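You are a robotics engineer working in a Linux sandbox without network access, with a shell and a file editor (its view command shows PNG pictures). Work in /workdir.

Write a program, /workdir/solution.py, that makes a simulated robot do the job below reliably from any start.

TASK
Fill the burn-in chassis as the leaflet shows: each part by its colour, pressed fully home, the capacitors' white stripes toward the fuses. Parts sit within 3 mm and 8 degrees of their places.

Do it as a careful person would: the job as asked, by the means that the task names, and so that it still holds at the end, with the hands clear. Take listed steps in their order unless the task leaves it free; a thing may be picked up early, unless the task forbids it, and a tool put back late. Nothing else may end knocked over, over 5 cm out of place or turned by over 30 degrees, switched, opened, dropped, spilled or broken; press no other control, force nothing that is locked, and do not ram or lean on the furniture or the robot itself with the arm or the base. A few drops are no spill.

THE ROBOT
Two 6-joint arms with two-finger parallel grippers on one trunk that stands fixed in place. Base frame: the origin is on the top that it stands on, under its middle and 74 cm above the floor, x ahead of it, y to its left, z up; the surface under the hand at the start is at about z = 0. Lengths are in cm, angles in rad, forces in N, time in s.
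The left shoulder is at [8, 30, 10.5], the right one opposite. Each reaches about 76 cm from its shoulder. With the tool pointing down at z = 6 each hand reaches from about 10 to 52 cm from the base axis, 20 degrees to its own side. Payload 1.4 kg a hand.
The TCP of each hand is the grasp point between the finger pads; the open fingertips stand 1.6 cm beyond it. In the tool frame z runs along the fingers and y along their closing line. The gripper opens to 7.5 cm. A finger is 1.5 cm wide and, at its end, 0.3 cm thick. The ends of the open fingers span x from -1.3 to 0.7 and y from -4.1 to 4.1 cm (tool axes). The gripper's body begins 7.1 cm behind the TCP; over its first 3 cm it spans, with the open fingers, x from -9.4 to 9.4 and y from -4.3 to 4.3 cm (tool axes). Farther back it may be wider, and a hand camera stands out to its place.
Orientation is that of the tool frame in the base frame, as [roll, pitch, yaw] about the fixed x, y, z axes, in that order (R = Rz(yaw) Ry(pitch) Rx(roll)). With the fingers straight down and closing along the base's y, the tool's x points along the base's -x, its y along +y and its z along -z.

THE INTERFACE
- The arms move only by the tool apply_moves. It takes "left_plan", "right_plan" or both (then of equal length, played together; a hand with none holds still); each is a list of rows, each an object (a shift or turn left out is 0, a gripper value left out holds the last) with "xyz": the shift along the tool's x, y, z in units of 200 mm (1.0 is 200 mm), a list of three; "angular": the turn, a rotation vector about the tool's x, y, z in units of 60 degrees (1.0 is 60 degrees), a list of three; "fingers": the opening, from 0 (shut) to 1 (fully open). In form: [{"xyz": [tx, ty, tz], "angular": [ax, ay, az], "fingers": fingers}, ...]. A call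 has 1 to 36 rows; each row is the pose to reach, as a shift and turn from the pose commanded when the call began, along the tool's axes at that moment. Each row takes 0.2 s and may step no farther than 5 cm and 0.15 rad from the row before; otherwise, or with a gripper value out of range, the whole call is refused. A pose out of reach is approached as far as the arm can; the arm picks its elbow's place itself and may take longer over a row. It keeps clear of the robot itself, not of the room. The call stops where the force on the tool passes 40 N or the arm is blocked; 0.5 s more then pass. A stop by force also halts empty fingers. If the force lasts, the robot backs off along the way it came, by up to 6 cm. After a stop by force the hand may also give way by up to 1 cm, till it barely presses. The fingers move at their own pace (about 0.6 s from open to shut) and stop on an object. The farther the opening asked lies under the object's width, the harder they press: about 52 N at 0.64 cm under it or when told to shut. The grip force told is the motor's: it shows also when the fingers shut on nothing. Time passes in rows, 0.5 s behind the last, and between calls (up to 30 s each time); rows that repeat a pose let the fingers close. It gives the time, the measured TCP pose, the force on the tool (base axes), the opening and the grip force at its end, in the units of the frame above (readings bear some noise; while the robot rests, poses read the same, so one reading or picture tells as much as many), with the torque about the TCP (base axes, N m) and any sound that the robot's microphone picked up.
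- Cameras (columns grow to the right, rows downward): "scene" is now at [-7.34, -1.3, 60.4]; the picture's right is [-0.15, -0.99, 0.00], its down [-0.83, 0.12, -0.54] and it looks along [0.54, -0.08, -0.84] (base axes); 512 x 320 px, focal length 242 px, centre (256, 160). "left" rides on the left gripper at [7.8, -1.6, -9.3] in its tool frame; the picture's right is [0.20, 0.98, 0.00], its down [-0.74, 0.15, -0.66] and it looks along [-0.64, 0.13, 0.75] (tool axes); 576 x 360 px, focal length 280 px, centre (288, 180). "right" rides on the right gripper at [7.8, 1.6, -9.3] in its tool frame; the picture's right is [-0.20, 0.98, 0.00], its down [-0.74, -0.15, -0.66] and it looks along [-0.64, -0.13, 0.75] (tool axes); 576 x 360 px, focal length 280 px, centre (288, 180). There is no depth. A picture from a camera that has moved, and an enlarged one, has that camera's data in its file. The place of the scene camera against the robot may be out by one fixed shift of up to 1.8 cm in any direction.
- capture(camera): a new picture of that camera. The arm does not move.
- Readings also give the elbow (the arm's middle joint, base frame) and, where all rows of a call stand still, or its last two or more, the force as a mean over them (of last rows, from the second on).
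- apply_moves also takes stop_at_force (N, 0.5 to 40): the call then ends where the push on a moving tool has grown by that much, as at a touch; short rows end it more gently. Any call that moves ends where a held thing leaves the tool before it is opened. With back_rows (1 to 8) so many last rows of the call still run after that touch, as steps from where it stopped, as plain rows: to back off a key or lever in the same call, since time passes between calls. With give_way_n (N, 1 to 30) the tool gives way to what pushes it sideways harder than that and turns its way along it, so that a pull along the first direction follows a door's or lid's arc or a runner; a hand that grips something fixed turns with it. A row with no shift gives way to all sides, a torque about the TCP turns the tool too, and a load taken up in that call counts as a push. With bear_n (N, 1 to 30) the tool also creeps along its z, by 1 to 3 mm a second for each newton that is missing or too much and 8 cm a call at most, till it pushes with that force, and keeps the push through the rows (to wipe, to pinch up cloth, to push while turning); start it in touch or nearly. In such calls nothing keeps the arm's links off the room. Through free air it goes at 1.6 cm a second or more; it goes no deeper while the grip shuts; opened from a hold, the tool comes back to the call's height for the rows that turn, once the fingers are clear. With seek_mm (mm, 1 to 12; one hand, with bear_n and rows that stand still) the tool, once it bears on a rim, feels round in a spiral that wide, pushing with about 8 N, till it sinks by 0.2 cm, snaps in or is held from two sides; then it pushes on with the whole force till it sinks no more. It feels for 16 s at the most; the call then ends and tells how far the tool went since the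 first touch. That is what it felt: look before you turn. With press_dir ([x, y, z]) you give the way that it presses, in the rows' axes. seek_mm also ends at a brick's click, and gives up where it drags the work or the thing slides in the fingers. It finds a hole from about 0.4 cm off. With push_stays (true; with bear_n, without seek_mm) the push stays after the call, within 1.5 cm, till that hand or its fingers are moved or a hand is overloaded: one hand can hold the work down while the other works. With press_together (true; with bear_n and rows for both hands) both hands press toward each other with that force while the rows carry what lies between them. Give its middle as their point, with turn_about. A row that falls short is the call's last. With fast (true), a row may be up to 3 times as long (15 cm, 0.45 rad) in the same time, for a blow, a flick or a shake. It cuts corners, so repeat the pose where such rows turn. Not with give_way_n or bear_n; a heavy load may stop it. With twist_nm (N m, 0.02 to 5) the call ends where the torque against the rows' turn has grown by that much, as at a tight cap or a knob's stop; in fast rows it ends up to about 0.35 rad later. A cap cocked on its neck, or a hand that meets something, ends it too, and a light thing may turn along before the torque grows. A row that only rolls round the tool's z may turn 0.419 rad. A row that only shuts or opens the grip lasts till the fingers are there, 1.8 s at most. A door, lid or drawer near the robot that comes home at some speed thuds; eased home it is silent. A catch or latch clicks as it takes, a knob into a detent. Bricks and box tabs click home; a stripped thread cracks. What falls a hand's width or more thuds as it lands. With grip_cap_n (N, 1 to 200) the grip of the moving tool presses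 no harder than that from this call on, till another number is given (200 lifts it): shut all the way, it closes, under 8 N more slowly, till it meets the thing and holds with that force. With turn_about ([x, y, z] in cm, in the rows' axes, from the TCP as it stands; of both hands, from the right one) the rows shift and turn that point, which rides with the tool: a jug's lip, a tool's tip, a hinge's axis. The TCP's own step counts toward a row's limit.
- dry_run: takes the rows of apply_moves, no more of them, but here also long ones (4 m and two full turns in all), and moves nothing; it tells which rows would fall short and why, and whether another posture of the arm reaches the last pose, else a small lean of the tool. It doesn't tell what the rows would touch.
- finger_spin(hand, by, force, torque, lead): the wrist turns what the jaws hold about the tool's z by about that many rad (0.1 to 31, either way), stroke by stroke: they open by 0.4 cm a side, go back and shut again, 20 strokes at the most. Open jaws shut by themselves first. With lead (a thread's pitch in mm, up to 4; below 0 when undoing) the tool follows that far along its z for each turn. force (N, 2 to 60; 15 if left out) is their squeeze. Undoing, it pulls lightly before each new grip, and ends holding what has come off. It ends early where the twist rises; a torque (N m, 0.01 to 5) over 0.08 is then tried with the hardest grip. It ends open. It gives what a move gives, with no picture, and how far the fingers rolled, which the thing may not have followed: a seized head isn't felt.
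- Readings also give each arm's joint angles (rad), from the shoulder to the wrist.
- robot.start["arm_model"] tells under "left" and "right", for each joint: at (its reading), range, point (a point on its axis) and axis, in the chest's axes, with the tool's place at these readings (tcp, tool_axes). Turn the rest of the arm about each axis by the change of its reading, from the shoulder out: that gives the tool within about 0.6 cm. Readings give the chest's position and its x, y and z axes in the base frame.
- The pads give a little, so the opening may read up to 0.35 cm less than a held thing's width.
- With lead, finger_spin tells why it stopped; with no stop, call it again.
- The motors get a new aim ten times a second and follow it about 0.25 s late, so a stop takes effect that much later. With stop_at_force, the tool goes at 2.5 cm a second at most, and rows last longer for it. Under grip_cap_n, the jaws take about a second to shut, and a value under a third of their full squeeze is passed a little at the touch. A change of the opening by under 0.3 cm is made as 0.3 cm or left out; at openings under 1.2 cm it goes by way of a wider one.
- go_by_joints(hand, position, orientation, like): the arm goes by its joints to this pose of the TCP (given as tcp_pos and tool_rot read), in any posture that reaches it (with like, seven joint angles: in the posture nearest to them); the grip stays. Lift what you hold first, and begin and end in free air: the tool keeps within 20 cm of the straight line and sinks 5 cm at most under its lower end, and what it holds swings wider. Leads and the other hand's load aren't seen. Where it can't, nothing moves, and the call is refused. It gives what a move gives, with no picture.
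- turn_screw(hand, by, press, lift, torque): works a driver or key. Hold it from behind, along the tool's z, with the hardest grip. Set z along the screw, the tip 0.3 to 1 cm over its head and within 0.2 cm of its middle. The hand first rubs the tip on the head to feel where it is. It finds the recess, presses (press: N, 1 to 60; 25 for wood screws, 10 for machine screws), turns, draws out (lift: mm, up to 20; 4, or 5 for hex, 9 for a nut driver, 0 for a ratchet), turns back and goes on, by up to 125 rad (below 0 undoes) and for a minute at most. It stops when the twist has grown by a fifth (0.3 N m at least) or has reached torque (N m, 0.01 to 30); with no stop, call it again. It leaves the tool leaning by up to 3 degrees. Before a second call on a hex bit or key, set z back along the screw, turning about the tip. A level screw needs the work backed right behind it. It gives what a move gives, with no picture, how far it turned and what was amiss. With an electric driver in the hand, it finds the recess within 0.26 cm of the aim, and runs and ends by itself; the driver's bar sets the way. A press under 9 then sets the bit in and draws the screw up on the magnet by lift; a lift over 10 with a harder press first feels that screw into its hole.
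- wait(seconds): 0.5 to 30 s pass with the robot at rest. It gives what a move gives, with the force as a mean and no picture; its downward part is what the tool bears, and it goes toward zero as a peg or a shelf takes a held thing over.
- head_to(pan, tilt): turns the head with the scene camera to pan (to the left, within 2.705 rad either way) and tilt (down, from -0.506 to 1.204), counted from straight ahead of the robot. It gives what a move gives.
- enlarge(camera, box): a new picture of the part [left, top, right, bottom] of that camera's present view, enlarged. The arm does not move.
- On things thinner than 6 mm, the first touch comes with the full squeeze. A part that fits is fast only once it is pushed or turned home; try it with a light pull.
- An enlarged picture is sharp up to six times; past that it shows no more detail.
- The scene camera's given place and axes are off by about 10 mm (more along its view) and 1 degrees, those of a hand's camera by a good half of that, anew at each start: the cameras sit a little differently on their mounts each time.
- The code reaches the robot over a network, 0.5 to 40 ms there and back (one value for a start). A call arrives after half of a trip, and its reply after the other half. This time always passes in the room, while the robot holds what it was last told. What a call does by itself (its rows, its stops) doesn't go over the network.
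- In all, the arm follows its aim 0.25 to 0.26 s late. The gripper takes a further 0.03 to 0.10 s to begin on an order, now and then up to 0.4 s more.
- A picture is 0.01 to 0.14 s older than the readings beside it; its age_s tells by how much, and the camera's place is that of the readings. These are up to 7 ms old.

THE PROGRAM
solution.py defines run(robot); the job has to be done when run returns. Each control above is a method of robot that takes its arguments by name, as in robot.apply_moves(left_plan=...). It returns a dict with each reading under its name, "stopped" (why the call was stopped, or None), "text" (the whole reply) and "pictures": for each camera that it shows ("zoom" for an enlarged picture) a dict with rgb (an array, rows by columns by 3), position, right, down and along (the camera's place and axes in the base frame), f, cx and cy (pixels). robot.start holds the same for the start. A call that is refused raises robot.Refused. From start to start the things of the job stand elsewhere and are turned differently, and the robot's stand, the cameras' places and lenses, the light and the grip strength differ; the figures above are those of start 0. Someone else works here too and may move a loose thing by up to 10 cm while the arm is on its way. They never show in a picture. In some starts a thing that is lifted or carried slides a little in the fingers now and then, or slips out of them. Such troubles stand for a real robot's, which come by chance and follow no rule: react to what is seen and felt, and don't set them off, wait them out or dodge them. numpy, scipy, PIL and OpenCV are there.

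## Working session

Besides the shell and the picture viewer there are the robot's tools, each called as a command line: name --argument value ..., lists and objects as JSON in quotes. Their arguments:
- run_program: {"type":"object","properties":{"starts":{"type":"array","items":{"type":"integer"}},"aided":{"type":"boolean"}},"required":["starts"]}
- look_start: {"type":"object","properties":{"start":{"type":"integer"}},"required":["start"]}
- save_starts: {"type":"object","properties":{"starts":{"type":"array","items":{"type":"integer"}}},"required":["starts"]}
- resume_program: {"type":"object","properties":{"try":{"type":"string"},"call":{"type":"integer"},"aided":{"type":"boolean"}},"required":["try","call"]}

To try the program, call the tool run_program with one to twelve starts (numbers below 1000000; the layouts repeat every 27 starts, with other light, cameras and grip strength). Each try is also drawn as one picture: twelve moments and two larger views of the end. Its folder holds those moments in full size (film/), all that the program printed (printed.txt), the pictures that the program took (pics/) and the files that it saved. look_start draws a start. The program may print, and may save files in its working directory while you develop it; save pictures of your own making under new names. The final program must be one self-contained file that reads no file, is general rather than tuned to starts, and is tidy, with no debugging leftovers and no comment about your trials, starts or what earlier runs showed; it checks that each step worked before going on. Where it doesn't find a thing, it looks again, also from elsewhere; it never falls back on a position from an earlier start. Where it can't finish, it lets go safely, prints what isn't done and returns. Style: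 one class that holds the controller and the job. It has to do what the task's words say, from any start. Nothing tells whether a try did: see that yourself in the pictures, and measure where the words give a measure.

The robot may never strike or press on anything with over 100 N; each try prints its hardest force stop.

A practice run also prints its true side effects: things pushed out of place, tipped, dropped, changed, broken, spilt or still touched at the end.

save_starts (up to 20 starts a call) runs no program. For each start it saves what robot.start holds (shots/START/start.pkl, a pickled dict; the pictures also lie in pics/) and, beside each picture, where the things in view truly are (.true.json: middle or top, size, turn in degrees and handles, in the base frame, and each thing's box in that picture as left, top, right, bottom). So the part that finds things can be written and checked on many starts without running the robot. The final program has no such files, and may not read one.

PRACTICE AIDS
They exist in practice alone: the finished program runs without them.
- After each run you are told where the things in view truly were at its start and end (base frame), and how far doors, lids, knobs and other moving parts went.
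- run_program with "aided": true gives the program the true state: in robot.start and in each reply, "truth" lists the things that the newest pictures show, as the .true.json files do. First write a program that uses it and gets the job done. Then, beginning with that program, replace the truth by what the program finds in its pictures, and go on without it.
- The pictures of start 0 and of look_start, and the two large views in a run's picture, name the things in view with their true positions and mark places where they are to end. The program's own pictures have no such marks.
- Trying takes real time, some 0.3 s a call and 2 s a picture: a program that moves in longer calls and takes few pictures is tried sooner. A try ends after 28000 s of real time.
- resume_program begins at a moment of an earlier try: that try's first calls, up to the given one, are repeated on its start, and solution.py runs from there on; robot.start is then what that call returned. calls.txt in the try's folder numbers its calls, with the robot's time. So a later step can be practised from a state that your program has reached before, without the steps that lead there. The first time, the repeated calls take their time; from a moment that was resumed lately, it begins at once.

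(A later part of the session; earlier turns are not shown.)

```bash
cd /workdir && cat src/00_head.py src/50_ctl.py
```

```text
"""Fill the burn-in chassis as its leaflet shows.

Each part is found with the head and hand cameras, picked up however it lies, passed from
hand to hand until it is held pins down, lined up over its socket by eye and pressed home.

Lengths are in cm. The world frame lies on the table under the middle of the chassis, with x
from the fuses to the capacitors. A part's frame lies in the middle of its body, with z along
its pins and, on a capacitor, x toward the stripe.
"""
from itertools import product
from types import SimpleNamespace as Record

import cv2
import numpy as np
from scipy.optimize import least_squares
from scipy.spatial import ConvexHull
from scipy.spatial.transform import Rotation



class ChassisFiller:
    """The controller of both arms and the job. A setback is raised as a RuntimeError."""

    def __init__(self, robot):
        self.robot = robot
        self.rng = np.random.default_rng(1)
        start = robot.start
        chest = rigid(np.array(start["chest axes"]).T, start["chest position"])
        self.head = Record(name="scene", pose=None, gains=np.ones(3), lens=start["pictures"]["scene"])
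        self.arms = []
        for name, side in (("left", -1), ("right", 1)):
            self.arms.append(Record(
                name=name, side=side, chain=make_chain(start["arm_model"][name], chest), gains=np.ones(3),
                lens=start["pictures"][name], sense=np.zeros(6), opening=OPEN, held=None, sightings=[]))
        self.read(start)
        for arm in self.arms:
            arm.mount = invert(forward(arm.chain, arm.q)[0]) @ camera_pose(arm.lens)
            arm.rest = inverse(arm.chain, PARKING[arm.name])[0]
        self.stand = np.eye(4)
        self.errors = np.zeros(len(ERROR_SIZES))
        self.set_errors(self.errors)
        self.chassis = None
        self.leaflet, self.printed = [], []
        self.wanted = {}  # the colour for each socket
        self.loose = []
        self.visited = []  # each place to which a hand has been sent for a part
        self.placed = {}  # the part in each socket
        self.done = set()  # the sockets whose parts are home
        self.setbacks = dict.fromkeys(SOCKETS, 0)
        self.tables = {}
        self.meetings = None

    def other(self, arm):
        return self.arms[arm is self.arms[0]]

    # ------------------------------------------------------------ joint control

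    def read(self, reply):
        """Take in the readings of a reply."""
        for arm in self.arms:
            spin = Rotation.from_euler("xyz", reply[arm.name + "_tool_rot"]).as_matrix()
            arm.q = inverse(arm.chain, rigid(spin, reply[arm.name + "_tcp_pos"]))[0]
            arm.angles = arm.q - PLAY * arm.sense
            arm.width = reply[arm.name + "_width"]
            arm.force = np.array(reply[arm.name + "_wrist_force"])

    def anchor(self, arm):
        """Command the pose that the arm is in, so that later rows start from a known pose."""
        arm.aim = np.clip(arm.q, arm.chain.low + 0.01, arm.chain.high - 0.01)
        pose = forward(arm.chain, arm.aim)[0]
        try:
            self.read(self.robot.go_by_joints(
                hand=arm.name, position=pose[:3, 3].tolist(),
                orientation=Rotation.from_matrix(pose[:3, :3]).as_euler("xyz").tolist()))
            arm.adrift = False
        except self.robot.Refused:
            arm.aim, arm.adrift = arm.q, True

    def play(self, arm, aims, opening=None, **options):
        """Send the joints through these aims; a move that is cut short is a setback."""
        path = [arm.aim]
        for aim in np.clip(aims, arm.chain.low + 0.005, arm.chain.high - 0.005):
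            poses = forward(arm.chain, np.linspace(path[-1], aim, 9))[0]
            steps = gap(poses[:-1], poses[1:])
            rows = 8 * max(length(steps[:, :3]).max() / 4.6, length(steps[:, 3:]).max() / 0.14)
            path += list(np.linspace(path[-1], aim, int(rows) + 2)[1:])
        while len(path) > 1:
            poses = forward(arm.chain, np.array(path[:37]))[0]
            steps = gap(np.eye(4), invert(poses[0]) @ poses[1:])
            steps = steps[np.maximum.accumulate(length(steps[:, 3:])) < 2.9]  # under half a turn a call
            plan = [{"xyz": (step[:3] / 20).tolist(), "angular": (step[3:] * 3 / np.pi).tolist()} for step in steps]
            if opening is not None:
                arm.opening = min(opening, OPEN)
                plan[0]["fingers"] = arm.opening / OPEN
            reply = self.robot.apply_moves(**{arm.name + "_plan": plan}, **options)
            self.read(reply)
            path = path[len(plan):]
            arm.aim = path[0]
            if reply["stopped"] or "out of reach" in reply["text"] or "would meet" in reply["text"]:
                for each in self.arms:  # a stop changes the commanded pose of both hands
                    self.anchor(each)
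                raise RuntimeError(reply["stopped"] or "the arm fell short")

    def drive(self, arm, path, opening=None):
        """Take the links along a path of angles, each aim leading by what friction holds back."""
        aims, aim, reached = [], arm.aim, arm.angles
        for angles in path:
            moving = abs(angles - reached) > 0.001
            arm.sense = np.where(moving, np.sign(angles - reached), arm.sense)
            reached = np.where(moving, angles, reached)
            aim = np.where(moving, angles + arm.sense * (friction_lag(arm.chain, angles) + PLAY), aim)
            aims.append(aim)
        self.play(arm, aims + [aim], opening)

    def relax(self, arm):
        """Aim each joint at where it is, so that it does not creep on."""
        self.play(arm, [arm.q])

    def set_fingers(self, arm, opening):
        self.play(arm, [arm.aim], opening)

    def tool(self, arm, angles=None):
        """The tool's pose in the world, now or at the given angles."""
        angles = arm.angles if angles is None else angles
        return arm.base @ forward(arm.chain, angles + arm.offsets)[0] @ arm.tip

    def solve(self, arm, poses):
        """The angles for tool poses in the world, and how far these are from a limit."""
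        angles, spare = inverse(arm.chain, invert(arm.base) @ poses @ invert(arm.tip))
        angles = angles - arm.offsets
        margins = np.minimum(angles - arm.chain.low, arm.chain.high - angles) - (0, 0, 0, 0, 0.25, 0)
        return angles, np.minimum(margins.min(-1), spare / 19)

    def glide(self, arm, goal, step=1.0):
        """Take the tool straight toward a pose, so many cm a row, as far as the arm reaches."""
        start = self.tool(arm)
        way = gap(start, goal)
        count = int(max(length(way[:3]), length(way[3:]) * 12) / step) + 1
        angles, margins = self.solve(arm, nudge(start, np.arange(1, count + 1)[:, None] / count * way))
        within = np.flatnonzero(margins > -0.05)
        if not len(within):
            raise RuntimeError("the pose is out of reach")
        self.drive(arm, angles[:within[-1] + 1])

    def press(self, arm, point, *forces, rows=2):
        """Push a point of the tool straight down with each of the forces for so many rows, then ease off."""
        try:
            for force in forces:
                spot = carry(forward(arm.chain, arm.q)[0], [point])[0]
                aim = arm.q - force * jacobian(arm.chain, arm.q, spot)[2] / STIFFNESS
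                self.play(arm, np.r_[np.linspace(arm.aim, aim, 6)[1:], [aim] * rows])
            self.relax(arm)
        except RuntimeError:
            pass  # the robot has eased off by itself; what the push did is looked at next

    def best_step(self, arm, grip, goal, tolerance, caution=1):
        """The step of the joints that most surely takes what rides at the grip to the goal.

        Each joint that moves adds its scatter, so with caution a small step is left to the finest joints.
        """
        pose = self.tool(arm) @ grip
        rates = gap(pose, self.tool(arm, arm.angles + 1e-4 * np.eye(6)) @ grip).T * 1e4 / tolerance[:, None]
        error = gap(pose, goal) / tolerance
        choices = grid(*[(0, 1)] * 6)
        steps = np.linalg.pinv(rates * choices[:, None], 1e-6) @ error
        misses = length(steps @ rates.T - error) ** 2 + caution * choices @ (length(rates.T) * SCATTER) ** 2
        ends = arm.angles + steps
        allowed = (((ends > arm.chain.low + 0.02) & (ends < arm.chain.high - 0.02)) | (choices == 0)).all(1)
        return steps[np.argmin(misses + 1e6 * ~(allowed & (abs(steps).max(1) < 0.3)))]

    def steer(self, arm, goal, tolerance, tries=2):
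        """Bring the tool to a nearby pose, within the tolerance of each coordinate if it can."""
        for _ in range(tries):
            if length(gap(self.tool(arm), goal) / tolerance) < 1.5:
                break
            step = self.best_step(arm, np.eye(4), goal, tolerance)
            if step.any():
                self.drive(arm, np.linspace(arm.angles, arm.angles + step, 3)[1:])

    # ------------------------------------------------------------ what stands where, and routes through it

    def hand(self, arm, angles=None):
        """The bodies of the gripper and of what it holds, now or at the given angles."""
        bodies = hand_bodies(arm.width, [arm.side]) + (part_bodies(arm.held) if arm.held else [])
        return [moved(body, self.tool(arm, angles)) for body in bodies]

    def limbs(self, arm, angles=None):
        lines = limb_points(arm.chain, (arm.angles if angles is None else angles) + arm.offsets)
        return [limb_body(carry(arm.base, line)) for line in lines]

    def frame(self, arm):
        """What stands still around the robot itself."""
        return [moved(body, arm.base) for body in (TRUNK, AISLE)]

    def home(self, socket):
        return self.chassis @ home_pose(socket)

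    def loose_bodies(self, without=None):
        return [body for part in self.loose if part is not without for body in part_bodies(part)]

    def seated(self, without=None):
        """The bodies of the parts in their sockets."""
        return [moved(part.shape.body, self.home(socket))
                for socket, part in self.placed.items() if part is not without]

    def fittings(self, without=None):
        return self.leaflet + self.seated(without)

    def furniture(self):
        """What stands on the kit board, besides the parts."""
        return HOLDER_BODIES + [moved(body, self.chassis) for body in CHASSIS_BODIES]

    def things(self, without=None):
        """The table and all that is on it, if need be without one part."""
        if self.chassis is None:
            return []
        return GROUND + self.furniture() + self.fittings(without) + self.loose_bodies(without)

    def obstacles(self, arm):
        other = self.other(arm)
        return self.things() + self.frame(arm) + self.hand(other) + self.limbs(other)

    def room_among(self, arm, angles, bodies, width):
        """How far the arm, with what it holds, is from the bodies at each of these angles."""
        points = [finger_points(width), bulk_points([arm.side])]
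        points += [body.points for body in part_bodies(arm.held)] if arm.held else []
        hand = distance(bodies, carry(self.tool(arm, angles), np.concatenate(points)), 6.0).min(-1)
        limbs = limb_points(arm.chain, angles + arm.offsets)[:, 1:].reshape(len(angles), -1, 3)
        return np.minimum(hand, distance(bodies, carry(arm.base, limbs), 6.0 + LIMB).min(-1) - LIMB)

    def headroom(self, arm, angles, bodies, width=OPEN):
        """How far the arm is from the bodies, and its hand from the arm itself, at each of these angles."""
        return np.minimum(self.room_among(arm, angles, bodies, width), own_room(arm.chain, angles))

    def route(self, arm, goal, width):
        """Angles to pass through, so that the arm gets to the goal clear of everything."""
        bodies, start, up = self.obstacles(arm), arm.angles, -SHOULDER
        routes = [[start + a * up, goal + b * up] for a, b in product((0, 0.12, 0.25, 0.45), repeat=2)]
        routes += [[start + 0.15 * up, (start + goal) / 2 + 0.3 * up + detour, goal + 0.15 * up]
                   for detour in self.rng.normal(size=(30, 6)) * (0.25, 0.25, 0.3, 0.4, 0.3, 0.3)]
        routes = [np.clip([start, *vias, goal], arm.chain.low + 0.02, arm.chain.high - 0.02) for vias in routes]
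        best, least = None, np.inf
        for vias in sorted(routes, key=lambda vias: (abs(np.diff(vias, axis=0)) @ (3, 3, 2, 1, 1, 1)).sum()):
            angles = np.concatenate([np.linspace(a, b, int(abs(b - a) @ (30, 30, 20, 12, 10, 6) / 1.5) + 2)
                                     for a, b in zip(vias, vias[1:])])
            room = self.headroom(arm, angles, bodies, width)
            poses = self.tool(arm, angles)
            gone = np.cumsum(np.r_[0, length(gap(poses[:-1], poses[1:]) * (1, 1, 1, 8, 8, 8))])
            needed = np.minimum(room[0] + 0.2 * gone, room[-1] + 0.2 * (gone[-1] - gone)).clip(max=2.8)
            if (needed - room).max() < least:
                best, least = vias, (needed - room).max()
            if least < 0.3:
                break
        if least > 2:
            raise RuntimeError("there is no clear way")
        return best[1:]

    def travel(self, arm, goal, opening=None):
        """Take the arm to these angles through free air, slowing down at the end so as not to overshoot."""
        *vias, goal = self.route(arm, goal, max(arm.width, opening or 0))
        vias = [via for via in vias for _ in range(2) if (via != goal).any()]
        last = vias[-1] if vias else arm.angles
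        way = length(gap(self.tool(arm, last), self.tool(arm, goal)) * (1, 1, 1, 12, 12, 12))
        easing = [goal + (last - goal) * left / way for left in (4.5, 2.2, 0.8) if left < way]
        self.drive(arm, [*vias, *easing, goal], opening)
        if arm.adrift:
            self.anchor(arm)

    def park(self, arm):
        if abs(arm.rest - arm.angles).max() > 0.05:
            self.travel(arm, arm.rest)

    def parked(self, arm):
        """The bodies of an arm once it is parked."""
        foot = moved(solid(drum(7.5, (0, 20), centre=arm.chain.points[0, :2])), arm.base)
        return self.hand(arm, arm.rest) + self.limbs(arm, arm.rest) + [foot]
```

```bash
cd /workdir && cat src/55_cal.py
```

```text
    # ------------------------------------------------------------ cameras and calibration

    def camera(self, eye):
        return eye.pose if eye is self.head else self.tool(eye) @ eye.mount

    def look(self, eye, target=None, zoom=1.0):
        """A view from the head or a hand, enlarged around the target if there is one."""
        if target is None:
            return make_view(self.robot.capture(camera=eye.name)["pictures"][eye.name], self.camera(eye), eye.gains)
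        size = np.array(eye.lens["rgb"].shape[1::-1])
        local = carry(invert(self.camera(eye)), [target])[0]
        pixel = (eye.lens["cx"], eye.lens["cy"]) + eye.lens["f"] * local[:2] / max(local[2], 1)
        corner = np.clip(pixel - size / zoom / 2, 0, size - size / zoom)
        reply = self.robot.enlarge(camera=eye.name, box=np.r_[corner, corner + size / zoom].tolist())
        return make_view(reply["pictures"]["zoom"], self.camera(eye), eye.gains)

    def arm_bodies(self):
        return [body for arm in self.arms for body in self.hand(arm) + self.limbs(arm)]

    def screens(self, eye):
        """The robot's bodies that can hide things from this camera."""
        if eye is self.head:
            return self.arm_bodies()
        own = finger_bodies(eye.width) + (part_bodies(eye.held) if eye.held else [])
        other = self.other(eye)
        return [moved(body, self.tool(eye)) for body in own] + self.hand(other) + self.limbs(other)

    def sights(self, arm, target, near, far, room):
        """Angles at which the hand's camera looks at the target, with so much room around the arm."""
        back = unit(self.rng.normal(size=(900, 3)) * (0.5, 0.5, 0.2) + EZ)
        right = unit(np.cross(back, self.rng.normal(size=back.shape)))
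        cameras = rigid(np.stack([right, np.cross(right, back), -back], -1),
                        target + back * self.rng.uniform(near, far, (len(back), 1)))
        angles, margins = self.solve(arm, cameras @ invert(arm.mount))
        angles = angles[margins > 0.1][:150]
        return angles[self.headroom(arm, angles, self.obstacles(arm)) > room] if len(angles) else angles

    def set_errors(self, errors):
        """Apply errors of the robot's stand and of each arm's joints, base and tool to the model."""
        errors = errors * ERROR_SIZES
        for arm, (offsets, base, tip) in zip(self.arms, errors[6:].reshape(2, 3, 6)):
            arm.offsets, arm.tip = offsets, nudge(np.eye(4), tip)
            arm.base = nudge(np.eye(4), errors[:6]) @ self.stand @ nudge(np.eye(4), base)

    def learn(self, arm, camera):
        """Refit the model of the arms, given that this hand's camera is now at this pose."""
        def misses(errors):
            self.set_errors(errors)
            found = [errors]
            for arm in self.arms:
                if arm.sightings:
                    angles, poses = map(np.array, zip(*arm.sightings))
                    miss = gap(poses, self.tool(arm, angles)) / (0.06, 0.06, 0.06, 0.004, 0.004, 0.004)
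                    found.append((miss / (1 + (miss / 3) ** 2) ** 0.25).ravel())
            return np.concatenate(found)

        arm.sightings = [(angles, pose) for angles, pose in arm.sightings if length(angles - arm.angles) > 0.1]
        arm.sightings.append((arm.angles, camera @ invert(arm.mount)))
        self.errors = least_squares(misses, self.errors, max_nfev=12).x
        self.set_errors(self.errors)

    def find_mount(self, arm):
        """Find where the camera sits on the hand, by the fingertips open and shut."""
        x, y, yaw = self.rng.uniform((10, 8, 0), (24, 24, 1.6), (150, 3)).T
        tools = arm.base @ rigid(about(EZ, arm.side * yaw) @ DOWN, np.c_[x, -arm.side * y, np.full(len(x), 11)])
        angles, margins = self.solve(arm, tools)
        camera, bodies = arm.mount[:3, 3], self.obstacles(arm)
        sight = APEX + np.outer((-4, 0, 4), EY) - camera
        behind = carry(tools, np.concatenate([camera + far * sight for far in np.linspace(1, 2, 8)]))
        plain = distance(bodies[len(GROUND):], behind, 4).min(1)
        merits = plain + np.minimum(self.headroom(arm, angles, bodies), 4) * 2 + 10 * np.minimum(margins, 0.15)
        for i in np.argsort(-merits)[:8]:
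            self.travel(arm, angles[i])
            views, widths = [], []
            for opening in (0, OPEN):
                self.play(arm, [arm.aim] * 6, opening)
                views.append(self.look(arm, carry(self.tool(arm), [APEX])[0], 2.2))
                widths.append(arm.width)
            mount = fit_mount(views, widths[1], arm.mount)
            if mount is not None:
                arm.mount = mount
                return
        raise RuntimeError(f"the {arm.name} camera does not show the fingertips")

    def calibrate(self, arm):
        """Look at the chassis from many postures, to learn where the arm truly is."""
        colours = []
        for _ in range(14):
            known = len(arm.sightings)
            if known == 7:
                arm.gains = BOARD_COLOUR / np.median(np.concatenate(colours), 0)
                return
            target = np.array([0, -3 * arm.side, PANEL_TOP]) + self.rng.normal(size=3) * (1.5, 2, 0)
            sights = self.sights(arm, target, 19, 34, 5.5 if known < 2 else 3.5)
            if not len(sights):
                continue
            novelty = [length((sights - angles) * (2, 1.5, 1.5, 1, 1, 0.6)) for angles, _ in arm.sightings]
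            merit = (np.min(novelty, 0) if known else 0) - 0.3 * length(sights - arm.angles)
            self.travel(arm, sights[np.argmax(merit)])
            view = mask_off(self.look(arm), self.screens(arm))
            fit = fit_chassis(view, self.rng, 2.0 if known < 2 else 0.8)
            if fit:
                view.pose = fit.camera
                self.learn(arm, fit.camera)
                colours.append(board_colours(mask_off(view, self.things() + self.screens(arm))))
        raise RuntimeError(f"the {arm.name} camera does not show the chassis")

    # ------------------------------------------------------------ finding things

    def turn_head(self, pan, tilt):
        """Turn the head; gives its view in the base frame."""
        self.read(self.robot.head_to(pan=float(pan), tilt=float(tilt)))
        picture = self.robot.capture(camera="scene")["pictures"]["scene"]
        self.head.pose = camera_pose(picture)
        return make_view(picture, self.head.pose, self.head.gains)

    def find_chassis(self):
        """Find the chassis, turn the head to it and set the world frame on it."""
        for pan, tilt in product((-0.25, 0.35, -0.85), (0.95, 0.65)):
            for guess in chassis_guesses(self.turn_head(pan, tilt)):
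                ahead = guess[:3, 3] - self.head.pose[:3, 3]
                whole = self.turn_head(np.arctan2(ahead[1], ahead[0]), np.arctan2(-ahead[2], length(ahead[:2])))
                view = self.look(self.head, guess[:3, 3] + PANEL_TOP * EZ, 3.5)
                ways = reframed(view, guess), reframed(view, guess @ HALF_TURN)
                fits = [fit for fit in (fit_chassis(way, self.rng, 1.0) for way in ways) if fit]
                if fits:
                    self.head.pose = whole.pose = max(fits, key=lambda fit: fit.matched).camera
                    self.chassis, self.stand = np.eye(4), invert(levelled(view.pose @ invert(self.head.pose)))
                    self.set_errors(self.errors)
                    self.meetings = self.stand @ rigid(Rotation.random(6000, random_state=self.rng).as_matrix(),
                                                       self.rng.uniform(*MEETING_ZONE, (6000, 3)))
                    colours = board_colours(mask_off(whole, self.things() + self.arm_bodies()))
                    self.head.gains = BOARD_COLOUR / np.median(colours, 0)
                    return
        raise RuntimeError("the chassis was not found")

    def read_leaflet(self):
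        """Find the leaflet and read from it which colour goes into each socket."""
        for y, zoom in product((-15, 5, -35, 25), (3, 2)):
            for _, sheet in leaflet_panels(self.look(self.head, (20, y, 6), zoom)):
                view = self.look(self.head, sheet[:3, 3] + np.mean(PANEL_LEVELS) * EZ, 6)
                for quad, sheet in leaflet_panels(view):
                    self.wanted = read_panel(view, quad) or {}
                    if self.wanted:
                        self.leaflet, self.printed = [solid(carry(sheet, LEAFLET))], [solid(carry(sheet, PRINTED))]
                        return
        raise RuntimeError("the leaflet could not be read")

    def align(self, eye, view):
        """Set a view in its true place by the sockets, and note if the chassis has moved; False if they don't show."""
        masked = mask_off(view, self.fittings() + self.loose_bodies() + self.screens(eye))
        guesses = [(self.chassis, doubt) for doubt in (0.3, 0.8, 2.0)]
        if eye is self.head:
            guesses += [(guess if guess[0, 0] > 0 else guess @ HALF_TURN, 1.0) for guess in chassis_guesses(view)]
        best = None
        for guess, doubt in guesses:
            fit = fit_chassis(reframed(masked, guess), self.rng, doubt)
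            if fit and (best is None or fit.matched > 1.1 * best.matched):
                best = fit
            if best and best.share > 0.68:
                break
        if best is None:
            return False
        chassis = levelled(view.pose @ invert(best.camera))
        if length(gap(self.chassis, chassis) * (1, 1, 1, 12, 12, 12)) > 0.3:
            self.chassis = chassis
        view.pose = self.chassis @ best.camera
        return True

    def supports(self, place, without=None):
        """The bodies near a place on which a part could rest."""
        return [body for body in self.things(without) if distance([body], place[None], 6)[0] < 6]

    def belongs(self, part, socket):
        return (part.shape.name, part.colour) == (SOCKETS[socket][0], self.wanted[socket])

    def is_phantom(self, part):
        """Whether what was taken for a loose part is one that already stands in a socket."""
        return clearance(part.shape, part.pose, self.seated()) < -0.35

    def register(self, part):
        """Note a part that has been found: as placed if it stands in a socket that it belongs in."""
        for socket in SOCKETS:
            home = self.home(socket)
            raised = shift(np.clip(part.pose[2, 3] - home[2, 3], 0, KINDS[part.shape.name].pin) * EZ) @ home
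            if socket not in self.placed and self.belongs(part, socket) and apart(part.shape, part.pose, raised) < 0.6:
                self.placed[socket] = part
                return
        self.loose.append(part)

    def collect(self, eye, view):
        """Bring the list of loose parts up to date with a view."""
        screens = self.screens(eye)
        self.loose = [part for part in self.loose if still_there(mask_off(view, self.things(part) + screens), part)]
        older, tried = list(self.loose), np.zeros((0, 3))
        while len(tried) < 20:
            spots = coloured_spots(view, self.printed + self.seated() + self.loose_bodies() + screens)
            spot = next((spot for spot in spots if (length(tried - spot.place) > 1).all()), None)
            if spot is None:
                break
            beside = [length(part.pose[:3, 3] - spot.place) < 3 and lookalikes(part.colour) == lookalikes(spot.colour)
                      for part in older]
            if any(beside):  # the colour shows past the outline of a known part, which is then fitted anew
                self.forget(older.pop(np.argmax(beside)))
                continue
            tried = np.r_[tried, [spot.place]]
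            close = mask_off(self.look(eye, spot.place, 6 if eye is self.head else 2.2), self.things() + screens)
            close.depth[depth_map(close, self.loose_bodies()) < FAR] = 0
            part = recognise([close], spot.place, spot.colour, self.supports(spot.place), self.rng)
            if part and not self.is_phantom(part):
                part.view, part.tries = close, 0
                self.register(part)

    def survey(self):
        """With the arms out of the way, look at the chassis and over the whole table with the head."""
        for arm in self.arms:
            self.park(arm)
        view = self.look(self.head, self.chassis[:3, 3] + PANEL_TOP * EZ, 3.5)
        self.align(self.head, view)
        for socket, part in self.placed.items():
            part.pose = self.home(socket)
            if not still_there(mask_off(view, self.things(part) + self.arm_bodies()), part):
                self.done.discard(socket)
        for x, y in ((6, 0), (4, 27), (4, -27), (-18, 22), (-18, -22)):
            self.collect(self.head, self.look(self.head, (x, y, 0), 2))
```

```bash
cd /workdir && cat src/70_job.py
```

```text
    # ------------------------------------------------------------ picking up and passing on

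    def forget(self, part):
        self.loose = [other for other in self.loose if other is not part]

    def locate(self, arm, part):
        """Bring the record of a loose part up to date by the hand's camera."""
        place = part.pose[:3, 3]
        self.loose = [other for other in self.loose if other is part or other.colour != part.colour
                      or length(other.pose[:3, 3] - place) > 2]
        view = mask_off(self.look(arm, place, 2), self.things(part) + self.screens(arm))
        found = recognise([view, part.view], place, part.colour, self.supports(place, part), self.rng, part.pose)
        if (found is None or self.is_phantom(found)
                or length(found.pose[:3, 3] - place) > (2 if found.shape is part.shape else 1)):
            self.forget(part)
            raise RuntimeError("a part is no longer where it was")
        vars(part).update(vars(found))

    def stand_off(self, arm, tool, back):
        """The angles that keep the tool so far back from a pose, or as far as the arm can."""
        angles, margins = self.solve(arm, tool @ shift(np.linspace(-back, -3, 8)[:, None] * EZ))
        return angles[np.argmax(margins > 0.03)]

    def close_on(self, arm, part, tool):
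        """Slide the open fingers over a part, from just in front of it, and shut them."""
        self.glide(arm, tool, 0.6)
        self.steer(arm, tool, GRASP_TOLERANCE, 1)
        miss = gap(np.eye(4), invert(tool) @ self.tool(arm))[:3]
        grip = squared(part.shape, invert(self.tool(arm)) @ part.pose)
        if abs(miss[1]) > 0.6 or length(miss) > 1.0 or pad_areas(part.shape, grip) < LEAST_AREA:
            raise RuntimeError("the fingers did not get round the part")
        self.set_fingers(arm, 0)
        if abs(arm.width + PAD_GIVE - grip_widths(part.shape, grip)) > 0.4:
            raise RuntimeError("the fingers did not close on the part")
        return Record(**{**vars(part), "pose": grip})

    def grip_view(self, arm, view):
        """A view of the held part, in the tool frame and with what may hide the part masked off."""
        tool = view.pose @ invert(arm.mount)
        fittings = [moved(body, invert(tool)) for body in self.fittings()]
        return mask_off(reframed(view, tool), finger_bodies(arm.width) + fittings)

    def check_grip(self, arm):
        """Look whether the part is between the fingers, and how it sits there."""
        part = arm.held
        view = self.look(arm, (self.tool(arm) @ part.pose)[:3, 3], 1.8)
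        fit = fit_held(self.grip_view(arm, view), part, arm.width, self.rng)
        if fit.share < 0.45 or fit.shown < (0.08 if fit.share > 0.8 else 0.2):
            raise RuntimeError("the part is not seen in the fingers")
        part.pose = fit.pose

    def lift(self, arm):
        """Raise the held part straight up. One that sticks is pulled ever harder, then steadily till it creeps out.

        The chassis would come along with a hard pull, so a part on it gets only light ones.
        """
        start = self.tool(arm)
        harder = [(16, 2)] if self.on_chassis(start @ arm.held.pose) else [(24, 2)] + [(32, 30)] * 16
        self.glide(arm, shift(2.5 * EZ) @ start, 0.5)
        for force, rows in [(8, 2), (16, 2)] + harder:
            if self.tool(arm)[2, 3] - start[2, 3] > 1.1 + force / 30:
                return
            self.press(arm, arm.held.pose[:3, 3], -force, rows=rows)
        arm.held = None
        raise RuntimeError("the part is stuck")

    def pick(self, plan):
        """Look at the part from close by, take hold of it and lift it."""
        arm, part = plan.arm, plan.part
        kind, tight = (part.shape, part.colour), plan.tight
        self.park(self.other(arm))
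        for _ in range(3):
            looked = plan.tool
            self.travel(arm, self.stand_off(arm, looked, entry(part.shape, plan.grip) + 3), plan.opening + 1)
            self.locate(arm, part)
            plan = self.plan_pick([arm], [part], plan.socket, looked)
            if plan is None or plan.tight > tight or part.shape is not kind[0] or part.colour != kind[1]:
                raise RuntimeError("the part does not lie as it seemed to")
            if length(gap(looked, plan.tool) * (1, 1, 1, 4, 4, 4)) < 2.5:
                break
        else:
            raise RuntimeError("the part looks different from each side")
        self.set_fingers(arm, plan.opening)
        before = plan.tool @ shift(-(entry(part.shape, plan.grip) + 0.5) * EZ)
        self.glide(arm, before)
        self.steer(arm, before, GRASP_TOLERANCE)
        bodies = self.things(part) + self.screens(arm)
        if not still_there(mask_off(self.look(arm, part.pose[:3, 3], 1.6), bodies), part):
            self.forget(part)
            raise RuntimeError("a part is no longer where it was")
        arm.held = self.close_on(arm, part, plan.tool)
        arm.held.tries = 0
        self.forget(part)
        self.lift(arm)
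        self.check_grip(arm)
        if pad_areas(part.shape, arm.held.pose) < LEAST_AREA:
            self.glide(arm, plan.tool, 0.5)
            self.release(arm, -4 * plan.tool[:3, 2])
            raise RuntimeError("the grip on the part is too weak")

    def push(self, plan):
        """Push a part that lies too close to something into the open, and look where it has got to."""
        arm, part = plan.arm, plan.part
        self.park(self.other(arm))
        self.travel(arm, self.solve(arm, shift(6 * EZ) @ plan.tool)[0], 0)
        self.locate(arm, part)
        plan = self.plan_push([arm], [part])
        if plan is None:
            raise RuntimeError("the part does not lie as it seemed to")
        self.travel(arm, self.solve(arm, shift(4.5 * EZ) @ plan.tool)[0], plan.opening)
        self.glide(arm, plan.tool, 0.5)
        self.steer(arm, plan.tool, GRASP_TOLERANCE, 1)
        if length(gap(plan.tool, self.tool(arm))[:3]) > 0.6:
            raise RuntimeError("the fingers did not get behind the part")
        self.forget(part)
        self.glide(arm, shift(plan.way) @ plan.tool, 0.4)
        self.glide(arm, shift(5 * EZ - unit(plan.way)) @ self.tool(arm))
        self.survey()

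    def find_offered(self, taker):
        """The pose of the part in the other hand, set right by this hand's camera if that sees it well."""
        giver = self.other(taker)
        part, pose = giver.held, self.tool(giver) @ giver.held.pose
        hands = [moved(body, self.tool(arm)) for arm in self.arms for body in hand_bodies(arm.width, [])]
        fit = fit_offered(mask_off(self.look(taker, pose[:3, 3], 1.8), hands), part, pose, self.rng)
        if fit.matched < 15 or fit.share < 0.5:
            return pose
        part.votes = part.votes + fit.votes
        return fit.pose

    def hand_over(self, giver, costs):
        """Pass the part to the other hand, by the cheapest of its grips that can be had."""
        taker, shape = self.other(giver), giver.held.shape
        self.park(taker)
        holding, grip = self.plan_meeting(giver, costs)
        self.travel(giver, holding)
        self.check_grip(giver)
        if hand_room(shape, giver.held.pose[None], grip[None])[0, 0] < 0.1:
            raise RuntimeError("the part has slid in the fingers")
        pose = self.tool(giver) @ giver.held.pose
        self.travel(taker, self.stand_off(taker, pose @ invert(grip), 7), grip_widths(shape, grip) + 1.0)
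        pose = self.find_offered(taker)
        before = pose @ invert(grip) @ shift(-(entry(shape, grip) + 0.4) * EZ)
        self.glide(taker, before)
        self.steer(taker, before, GRASP_TOLERANCE)
        offered = Record(**{**vars(giver.held), "pose": pose})
        taker.held, giver.held = self.close_on(taker, offered, pose @ invert(grip)), None
        self.release(giver, -self.tool(giver)[:3, 2] * BACK_OFF)
        self.check_grip(taker)
        self.park(giver)

    def release(self, arm, way):
        """Open the fingers a little and take them away."""
        arm.held = None
        self.relax(arm)
        self.set_fingers(arm, arm.width + 0.8)
        self.glide(arm, shift(way) @ self.tool(arm), 0.7)

    def put_down(self, arm):
        """Lay the held part down on a free place."""
        self.park(self.other(arm))
        tool = self.plan_rest(arm)
        self.travel(arm, self.solve(arm, shift(3 * EZ) @ tool)[0])
        self.glide(arm, tool, 0.5)
        self.release(arm, 4 * EZ)

    # ------------------------------------------------------------ seating

    def sight_chassis(self, arm):
        """A view from a hand over the chassis, set in its true place by the sockets."""
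        view = self.look(arm)
        if not self.align(arm, view):
            raise RuntimeError("the sockets are not seen")
        return view

    def sight_pins(self, arm, bias):
        """The true pose of the tool, and that of the pins' tips in its frame."""
        view, part = self.sight_chassis(arm), arm.held
        fit = refine_held(self.grip_view(arm, view), part, part.pose)
        if fit.share < 0.6 or apart(part.shape, fit.pose, part.pose) > 0.2:
            self.check_grip(arm)
        else:
            part.pose = fit.pose
        return view.pose @ invert(arm.mount), shift(bias) @ part.pose @ shift(part.shape.tips.mean(0))

    def sinking(self, arm, angles, tips, depth):
        """The step of the shoulder alone that takes the pins so far down."""
        rate = np.diff((self.tool(arm, angles + np.outer((0, 0.01), SHOULDER)) @ tips)[:, 2, 3]) / 0.01
        return -depth / rate * SHOULDER

    def line_up(self, arm, touch, bias):
        """Hold the pins over their holes, so that lowering the arm from its shoulder takes their tips to this pose."""
        pins = arm.held.shape.tips * (1, 1, 0)
        for allowed in np.linspace(0.05, 0.12, 7):
            tool, tips = self.sight_pins(arm, bias)
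            drift = self.tool(arm) @ invert(tool)
            height = (tool @ tips)[2, 3] - SOCKET_TOP
            landing = invert(drift) @ self.tool(arm, arm.angles + self.sinking(arm, arm.angles, tips, height)) @ tips
            miss = length((carry(landing, pins) - carry(touch, pins))[:, :2]).max()
            askew = length(gap(landing, touch)[3:]) > 0.7 * allowed and allowed < 0.09
            if miss < allowed and height < HOVER + 0.5 and not askew:
                break
            angles, margin = self.solve(arm, drift @ touch @ invert(tips))
            if margin < -0.03:
                raise RuntimeError("the socket is out of reach with this grip")
            goal = self.tool(arm, angles - self.sinking(arm, angles, tips, HOVER)) @ tips
            step = self.best_step(arm, tips, goal, SEAT_TOLERANCE, 0.1 if askew else 1)
            if abs(step).max() < 0.002:
                break
            self.drive(arm, np.linspace(arm.angles, arm.angles + step, 4)[1:])
            self.relax(arm)
        return tips, height

    def sink(self, arm, tips, depth, rows):
        """Lower the pins by so much, from the shoulder alone."""
        step = self.sinking(arm, arm.angles, tips, depth)
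        self.drive(arm, np.linspace(arm.angles, arm.angles + step, rows + 1)[1:])

    def try_pins(self, arm, tips, bias, force):
        """Press the pins down; gives how deep they are then seen to be in the socket."""
        self.press(arm, tips[:3, 3], force)
        tool, tips = self.sight_pins(arm, bias)
        return SOCKET_TOP - (tool @ tips)[2, 3]

    def enter(self, arm, socket):
        """Get the pins into their holes, trying a little to each side if need be."""
        bias, across = np.zeros(3), self.tool(arm)[:3, 1] * (1, 1, 0)
        for aside in np.array(FEELERS) @ [np.cross(across, EZ), across]:
            touch = shift(aside) @ self.home(socket) @ shift(arm.held.shape.half[2] * EZ)
            tips, height = self.line_up(arm, touch, bias)
            self.sink(arm, tips, height + 0.7, 8)
            for force in ENTERING_FORCES:
                depth = self.try_pins(arm, tips, bias, force)
                if depth > 0.3:
                    return
                low = self.tool(arm)[2, 3]
                self.sink(arm, tips, -HOVER, 3)
                self.relax(arm)
                if self.tool(arm)[2, 3] > low + HOVER / 3:
                    break  # else the holes may be holding the pins back
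            # The pins stood on the socket, which tells how far they are from the camera.
            sight = tips[:3, 3] - arm.mount[:3, 3]
            bias = (bias + sight * depth / (self.tool(arm)[2, :3] @ sight)).clip(-0.25, 0.25)
        raise RuntimeError("the pins do not find their holes")

    def seat(self, arm, socket):
        """Push the held part into the socket and let go of it."""
        part, kind = arm.held, KINDS[arm.held.shape.name]
        self.park(self.other(arm))
        for height in (2.0, 0.4):
            costs = self.direct_costs(arm, part, part.pose[None], socket)[:, 0]
            if costs.min() >= NEVER:
                raise RuntimeError("the part cannot be seated with this grip")
            part.pose = part.pose @ twins(part.shape)[costs.argmin()]
            tool = shift((kind.pin + HOVER + height) * EZ) @ self.home(socket) @ invert(part.pose)
            self.travel(arm, self.solve(arm, tool)[0])
            if height > 1:
                self.sight_chassis(arm)
                self.check_grip(arm)
        self.anchor(arm)
        self.enter(arm, socket)
        self.press(arm, carry(part.pose, part.shape.tips).mean(0), *SEATING_FORCES)
        part.tries, self.placed[socket] = 0, part
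        lowest = carry(self.tool(arm), finger_points(arm.width))[:, 2].min()
        self.release(arm, (SOCKET_TOP + 2 * kind.half[2] + kind.pin + 0.4 - lowest) * EZ)

    def inspect(self, arm, socket):
        """Look how the part stands in the socket; gives the hand's true pose."""
        view, part = self.sight_chassis(arm), self.placed[socket]
        tool = view.pose @ invert(arm.mount)
        view = mask_off(view, self.fittings(part) + [moved(body, tool) for body in finger_bodies(arm.width)])
        pose = fit_seated(view, part, self.home(socket))
        if pose is None:
            if part.tries > 1:
                del self.placed[socket]
            raise RuntimeError("the part does not stand in its socket")
        part.view, part.pose = view, pose
        return tool

    def press_top(self, plan, socket, tool):
        """Press on the top of the part in the socket, toward the side that stands higher.

        The farther it has to go, the less hard: should it give at once, the hand follows with a blow.
        """
        arm, part = plan.arm, self.placed[socket]
        higher = (part.pose[2, :3] / 0.07).clip(-1, 1) * 0.55 * part.shape.half * (1, 1, 0)
        goal = self.tool(arm) @ invert(tool) @ self.home(socket) @ shift(higher) @ invert(plan.grip)
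        over = shift((proudness(part) + 0.4) * EZ) @ goal
        self.glide(arm, over, 0.5)
        self.steer(arm, over, GRASP_TOLERANCE)
        self.glide(arm, shift(-0.2 * EZ) @ goal, 0.25)
        self.press(arm, plan.point, *np.minimum(PRESSING_FORCES, 47 - 19 * min(proudness(part), 1.7)))
        self.glide(arm, shift(1.5 * EZ) @ goal, 0.5)

    def press_home(self, socket):
        """Press the part in the socket home with the shut fingertips, and look whether it is.

        One that had far to go may have jammed at a slant, so it is done only after a look from another side.
        """
        part = self.placed[socket]
        plan = min((self.plan_press(arm, socket) for arm in self.arms), key=lambda plan: plan.cost)
        arm, part.tries = plan.arm, part.tries + 1
        if plan.cost >= NEVER:
            raise RuntimeError("no hand can press on the part")
        self.park(self.other(arm))
        self.travel(arm, plan.raised, 0)
        tool = self.inspect(arm, socket)
        doubtful = proudness(part) > 0.45 and part.tries < 3
        for allowed in (0.24, 0.3):
            self.press_top(plan, socket, tool)
            tool = self.inspect(arm, socket)
            if proudness(part) < allowed:
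                return doubtful or self.done.add(socket)
        if part.tries > 2:
            self.loose.append(self.placed.pop(socket))
        raise RuntimeError("the part does not go home")

    # ------------------------------------------------------------ the job

    def deliver(self, arm, socket):
        """Pass the held part from hand to hand until it can be seated, ever less choosily, and seat it."""
        for passes in range(5):
            part, grip = arm.held, arm.held.pose[None]
            onward = self.indirect_costs(arm, part, grip, socket)[0]
            if self.direct_costs(arm, part, grip, socket).min() < min(onward.min() + 0.7 * passes, NEVER):
                return self.seat(arm, socket)
            if onward.min() >= NEVER:
                break
            self.hand_over(arm, onward + max(passes + part.tries - 1, 0) * self.rng.random(len(onward)))
            arm = self.other(arm)
        self.put_down(arm)
        raise RuntimeError("no grip was found that seats the part")

    def on_chassis(self, pose):
        return (abs((invert(self.chassis) @ pose)[:2, 3]) < CHASSIS_HALF).all()

    def choose(self, socket):
        """Plan to pick up a part for the socket, or to push one clear; every third try goes the other way."""
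        spares = [part for part in self.loose if self.belongs(part, socket)]
        strays = [part for part in spares if self.on_chassis(part.pose) and self.visits(part) < 3]
        plan = self.plan_pick(self.arms, strays, socket) or self.plan_pick(self.arms, spares, socket)
        if plan is None:
            return self.plan_push(self.arms, spares)
        if plan.tight != (self.visits(plan.part) % 3 == 2):
            return self.plan_push(self.arms, [plan.part]) or plan
        return plan

    def search(self, socket):
        """Plan how to get at a part for the socket; where that fails, look again, from ever more places."""
        stops = [None, None] + [part.pose[:3, 3] for part in self.loose if part.colour == self.wanted[socket]]
        for i, place in enumerate(stops + list(TOUR)):
            if i == 1:
                self.survey()
            if place is not None:
                self.look_closer(place)
            if socket in self.placed:
                return None
            if plan := self.choose(socket):
                return plan
        self.setbacks[socket] += 3
        raise RuntimeError(f"no part for {socket} is found within reach")

    def look_closer(self, place):
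        """Look at a place on the table with a hand's camera."""
        self.loose = [part for part in self.loose if length(part.pose[:3, 3] - place) > 1]
        for arm in sorted(self.arms, key=lambda arm: arm.side * place[1]):
            self.park(self.other(arm))
            sights = self.sights(arm, place, 18, 28, 3.5)
            if len(sights):
                eyes = (self.tool(arm, sights) @ arm.mount)[:, :3, 3]
                hidden = hidden_share(self.things(), eyes, place + drum(1.5, [0.3], 6))
                self.travel(arm, sights[np.argmin(length(sights - arm.angles) + 5 * hidden)])
                return self.collect(arm, self.look(arm))

    def back_off(self, arm):
        """Get a hand into free air: parked if it is empty, else where its camera sees the part well."""
        def cramped():
            return self.headroom(arm, arm.angles[None], self.obstacles(arm), arm.width)[0] < 1.5

        if arm.width < 0.6:
            arm.held = None
        if arm.held is None:
            if arm.opening < 0.5:
                self.set_fingers(arm, arm.width + 1.0)
            for _ in range(2):
                if cramped():
                    self.glide(arm, self.tool(arm) @ shift(-3.5 * EZ), 0.5)
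            return self.park(arm)
        if cramped():
            self.lift(arm)
        sights = self.sights(arm, np.array([-12, -10 * arm.side, 0]), 22, 30, 3)
        if len(sights):
            self.travel(arm, sights[np.argmin(length(sights - arm.angles))])

    def attempt(self, step, *arguments):
        """Take a step; gives whether it went without a setback."""
        try:
            step(*arguments)
        except (RuntimeError, self.robot.Refused) as setback:
            print("Setback:", setback)
            return False
        return True

    def holder(self):
        return next((arm for arm in self.arms if arm.held), None)

    def recover(self):
        """After a setback, free both hands, and look round unless the part is still held."""
        for arm in sorted(self.arms, key=lambda arm: arm.held is not None):
            self.attempt(self.back_off, arm)
        if self.holder() is None:
            self.attempt(self.survey)

    def advance(self, socket):
        """Do what comes next for the socket: fetch a part, bring the one that is held, or press it home."""
        if arm := self.holder():
            arm.held.tries += 1
            if arm.held.tries > 3 or socket in self.placed or not self.belongs(arm.held, socket):
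                self.put_down(arm)
                return self.survey()
            self.check_grip(arm)
        elif socket not in self.placed and (plan := self.search(socket)):
            self.visited.append(plan.part.pose[:3, 3])
            self.setbacks[socket] += plan.step == self.push
            plan.step(plan)
        if self.holder():
            self.deliver(self.holder(), socket)
        if socket in self.placed:
            self.press_home(socket)

    def next_socket(self):
        """The socket to work on: one of the first step that is not done, or None."""
        left = [socket for socket in SOCKETS if socket not in self.done and self.setbacks[socket] < PATIENCE]
        arm = self.holder()
        return min(left, default=None, key=lambda socket: (
            list(KINDS).index(SOCKETS[socket][0]), not (arm and self.belongs(arm.held, socket)),
            (socket in self.placed) == bool(arm), self.setbacks[socket] // 4))

    def fill(self):
        """Fill the sockets in the order of the leaflet's steps."""
        while (socket := self.next_socket()) is not None:
            if not self.attempt(self.advance, socket):
                self.setbacks[socket] += 1
                self.recover()

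    def prepare(self):
        """Find the chassis, the leaflet and the parts, and learn where the hands truly are."""
        for arm in self.arms:
            self.anchor(arm)
        for arm in self.arms:
            self.park(arm)
        self.find_chassis()
        self.read_leaflet()
        self.survey()
        for arm in self.arms:
            self.find_mount(arm)
            self.calibrate(arm)
            self.park(arm)

    def work(self):
        """Do the job, look it over, and leave with the hands empty and clear."""
        if self.attempt(self.prepare):
            self.fill()
            self.attempt(self.survey)
            self.fill()
        for arm in self.arms:
            if arm.held:
                self.attempt(self.put_down, arm)
            self.attempt(self.park, arm)
        missing = [socket for socket in SOCKETS if socket not in self.done]
        print("Not done: " + ", ".join(missing) if missing else "All parts are home.")
```

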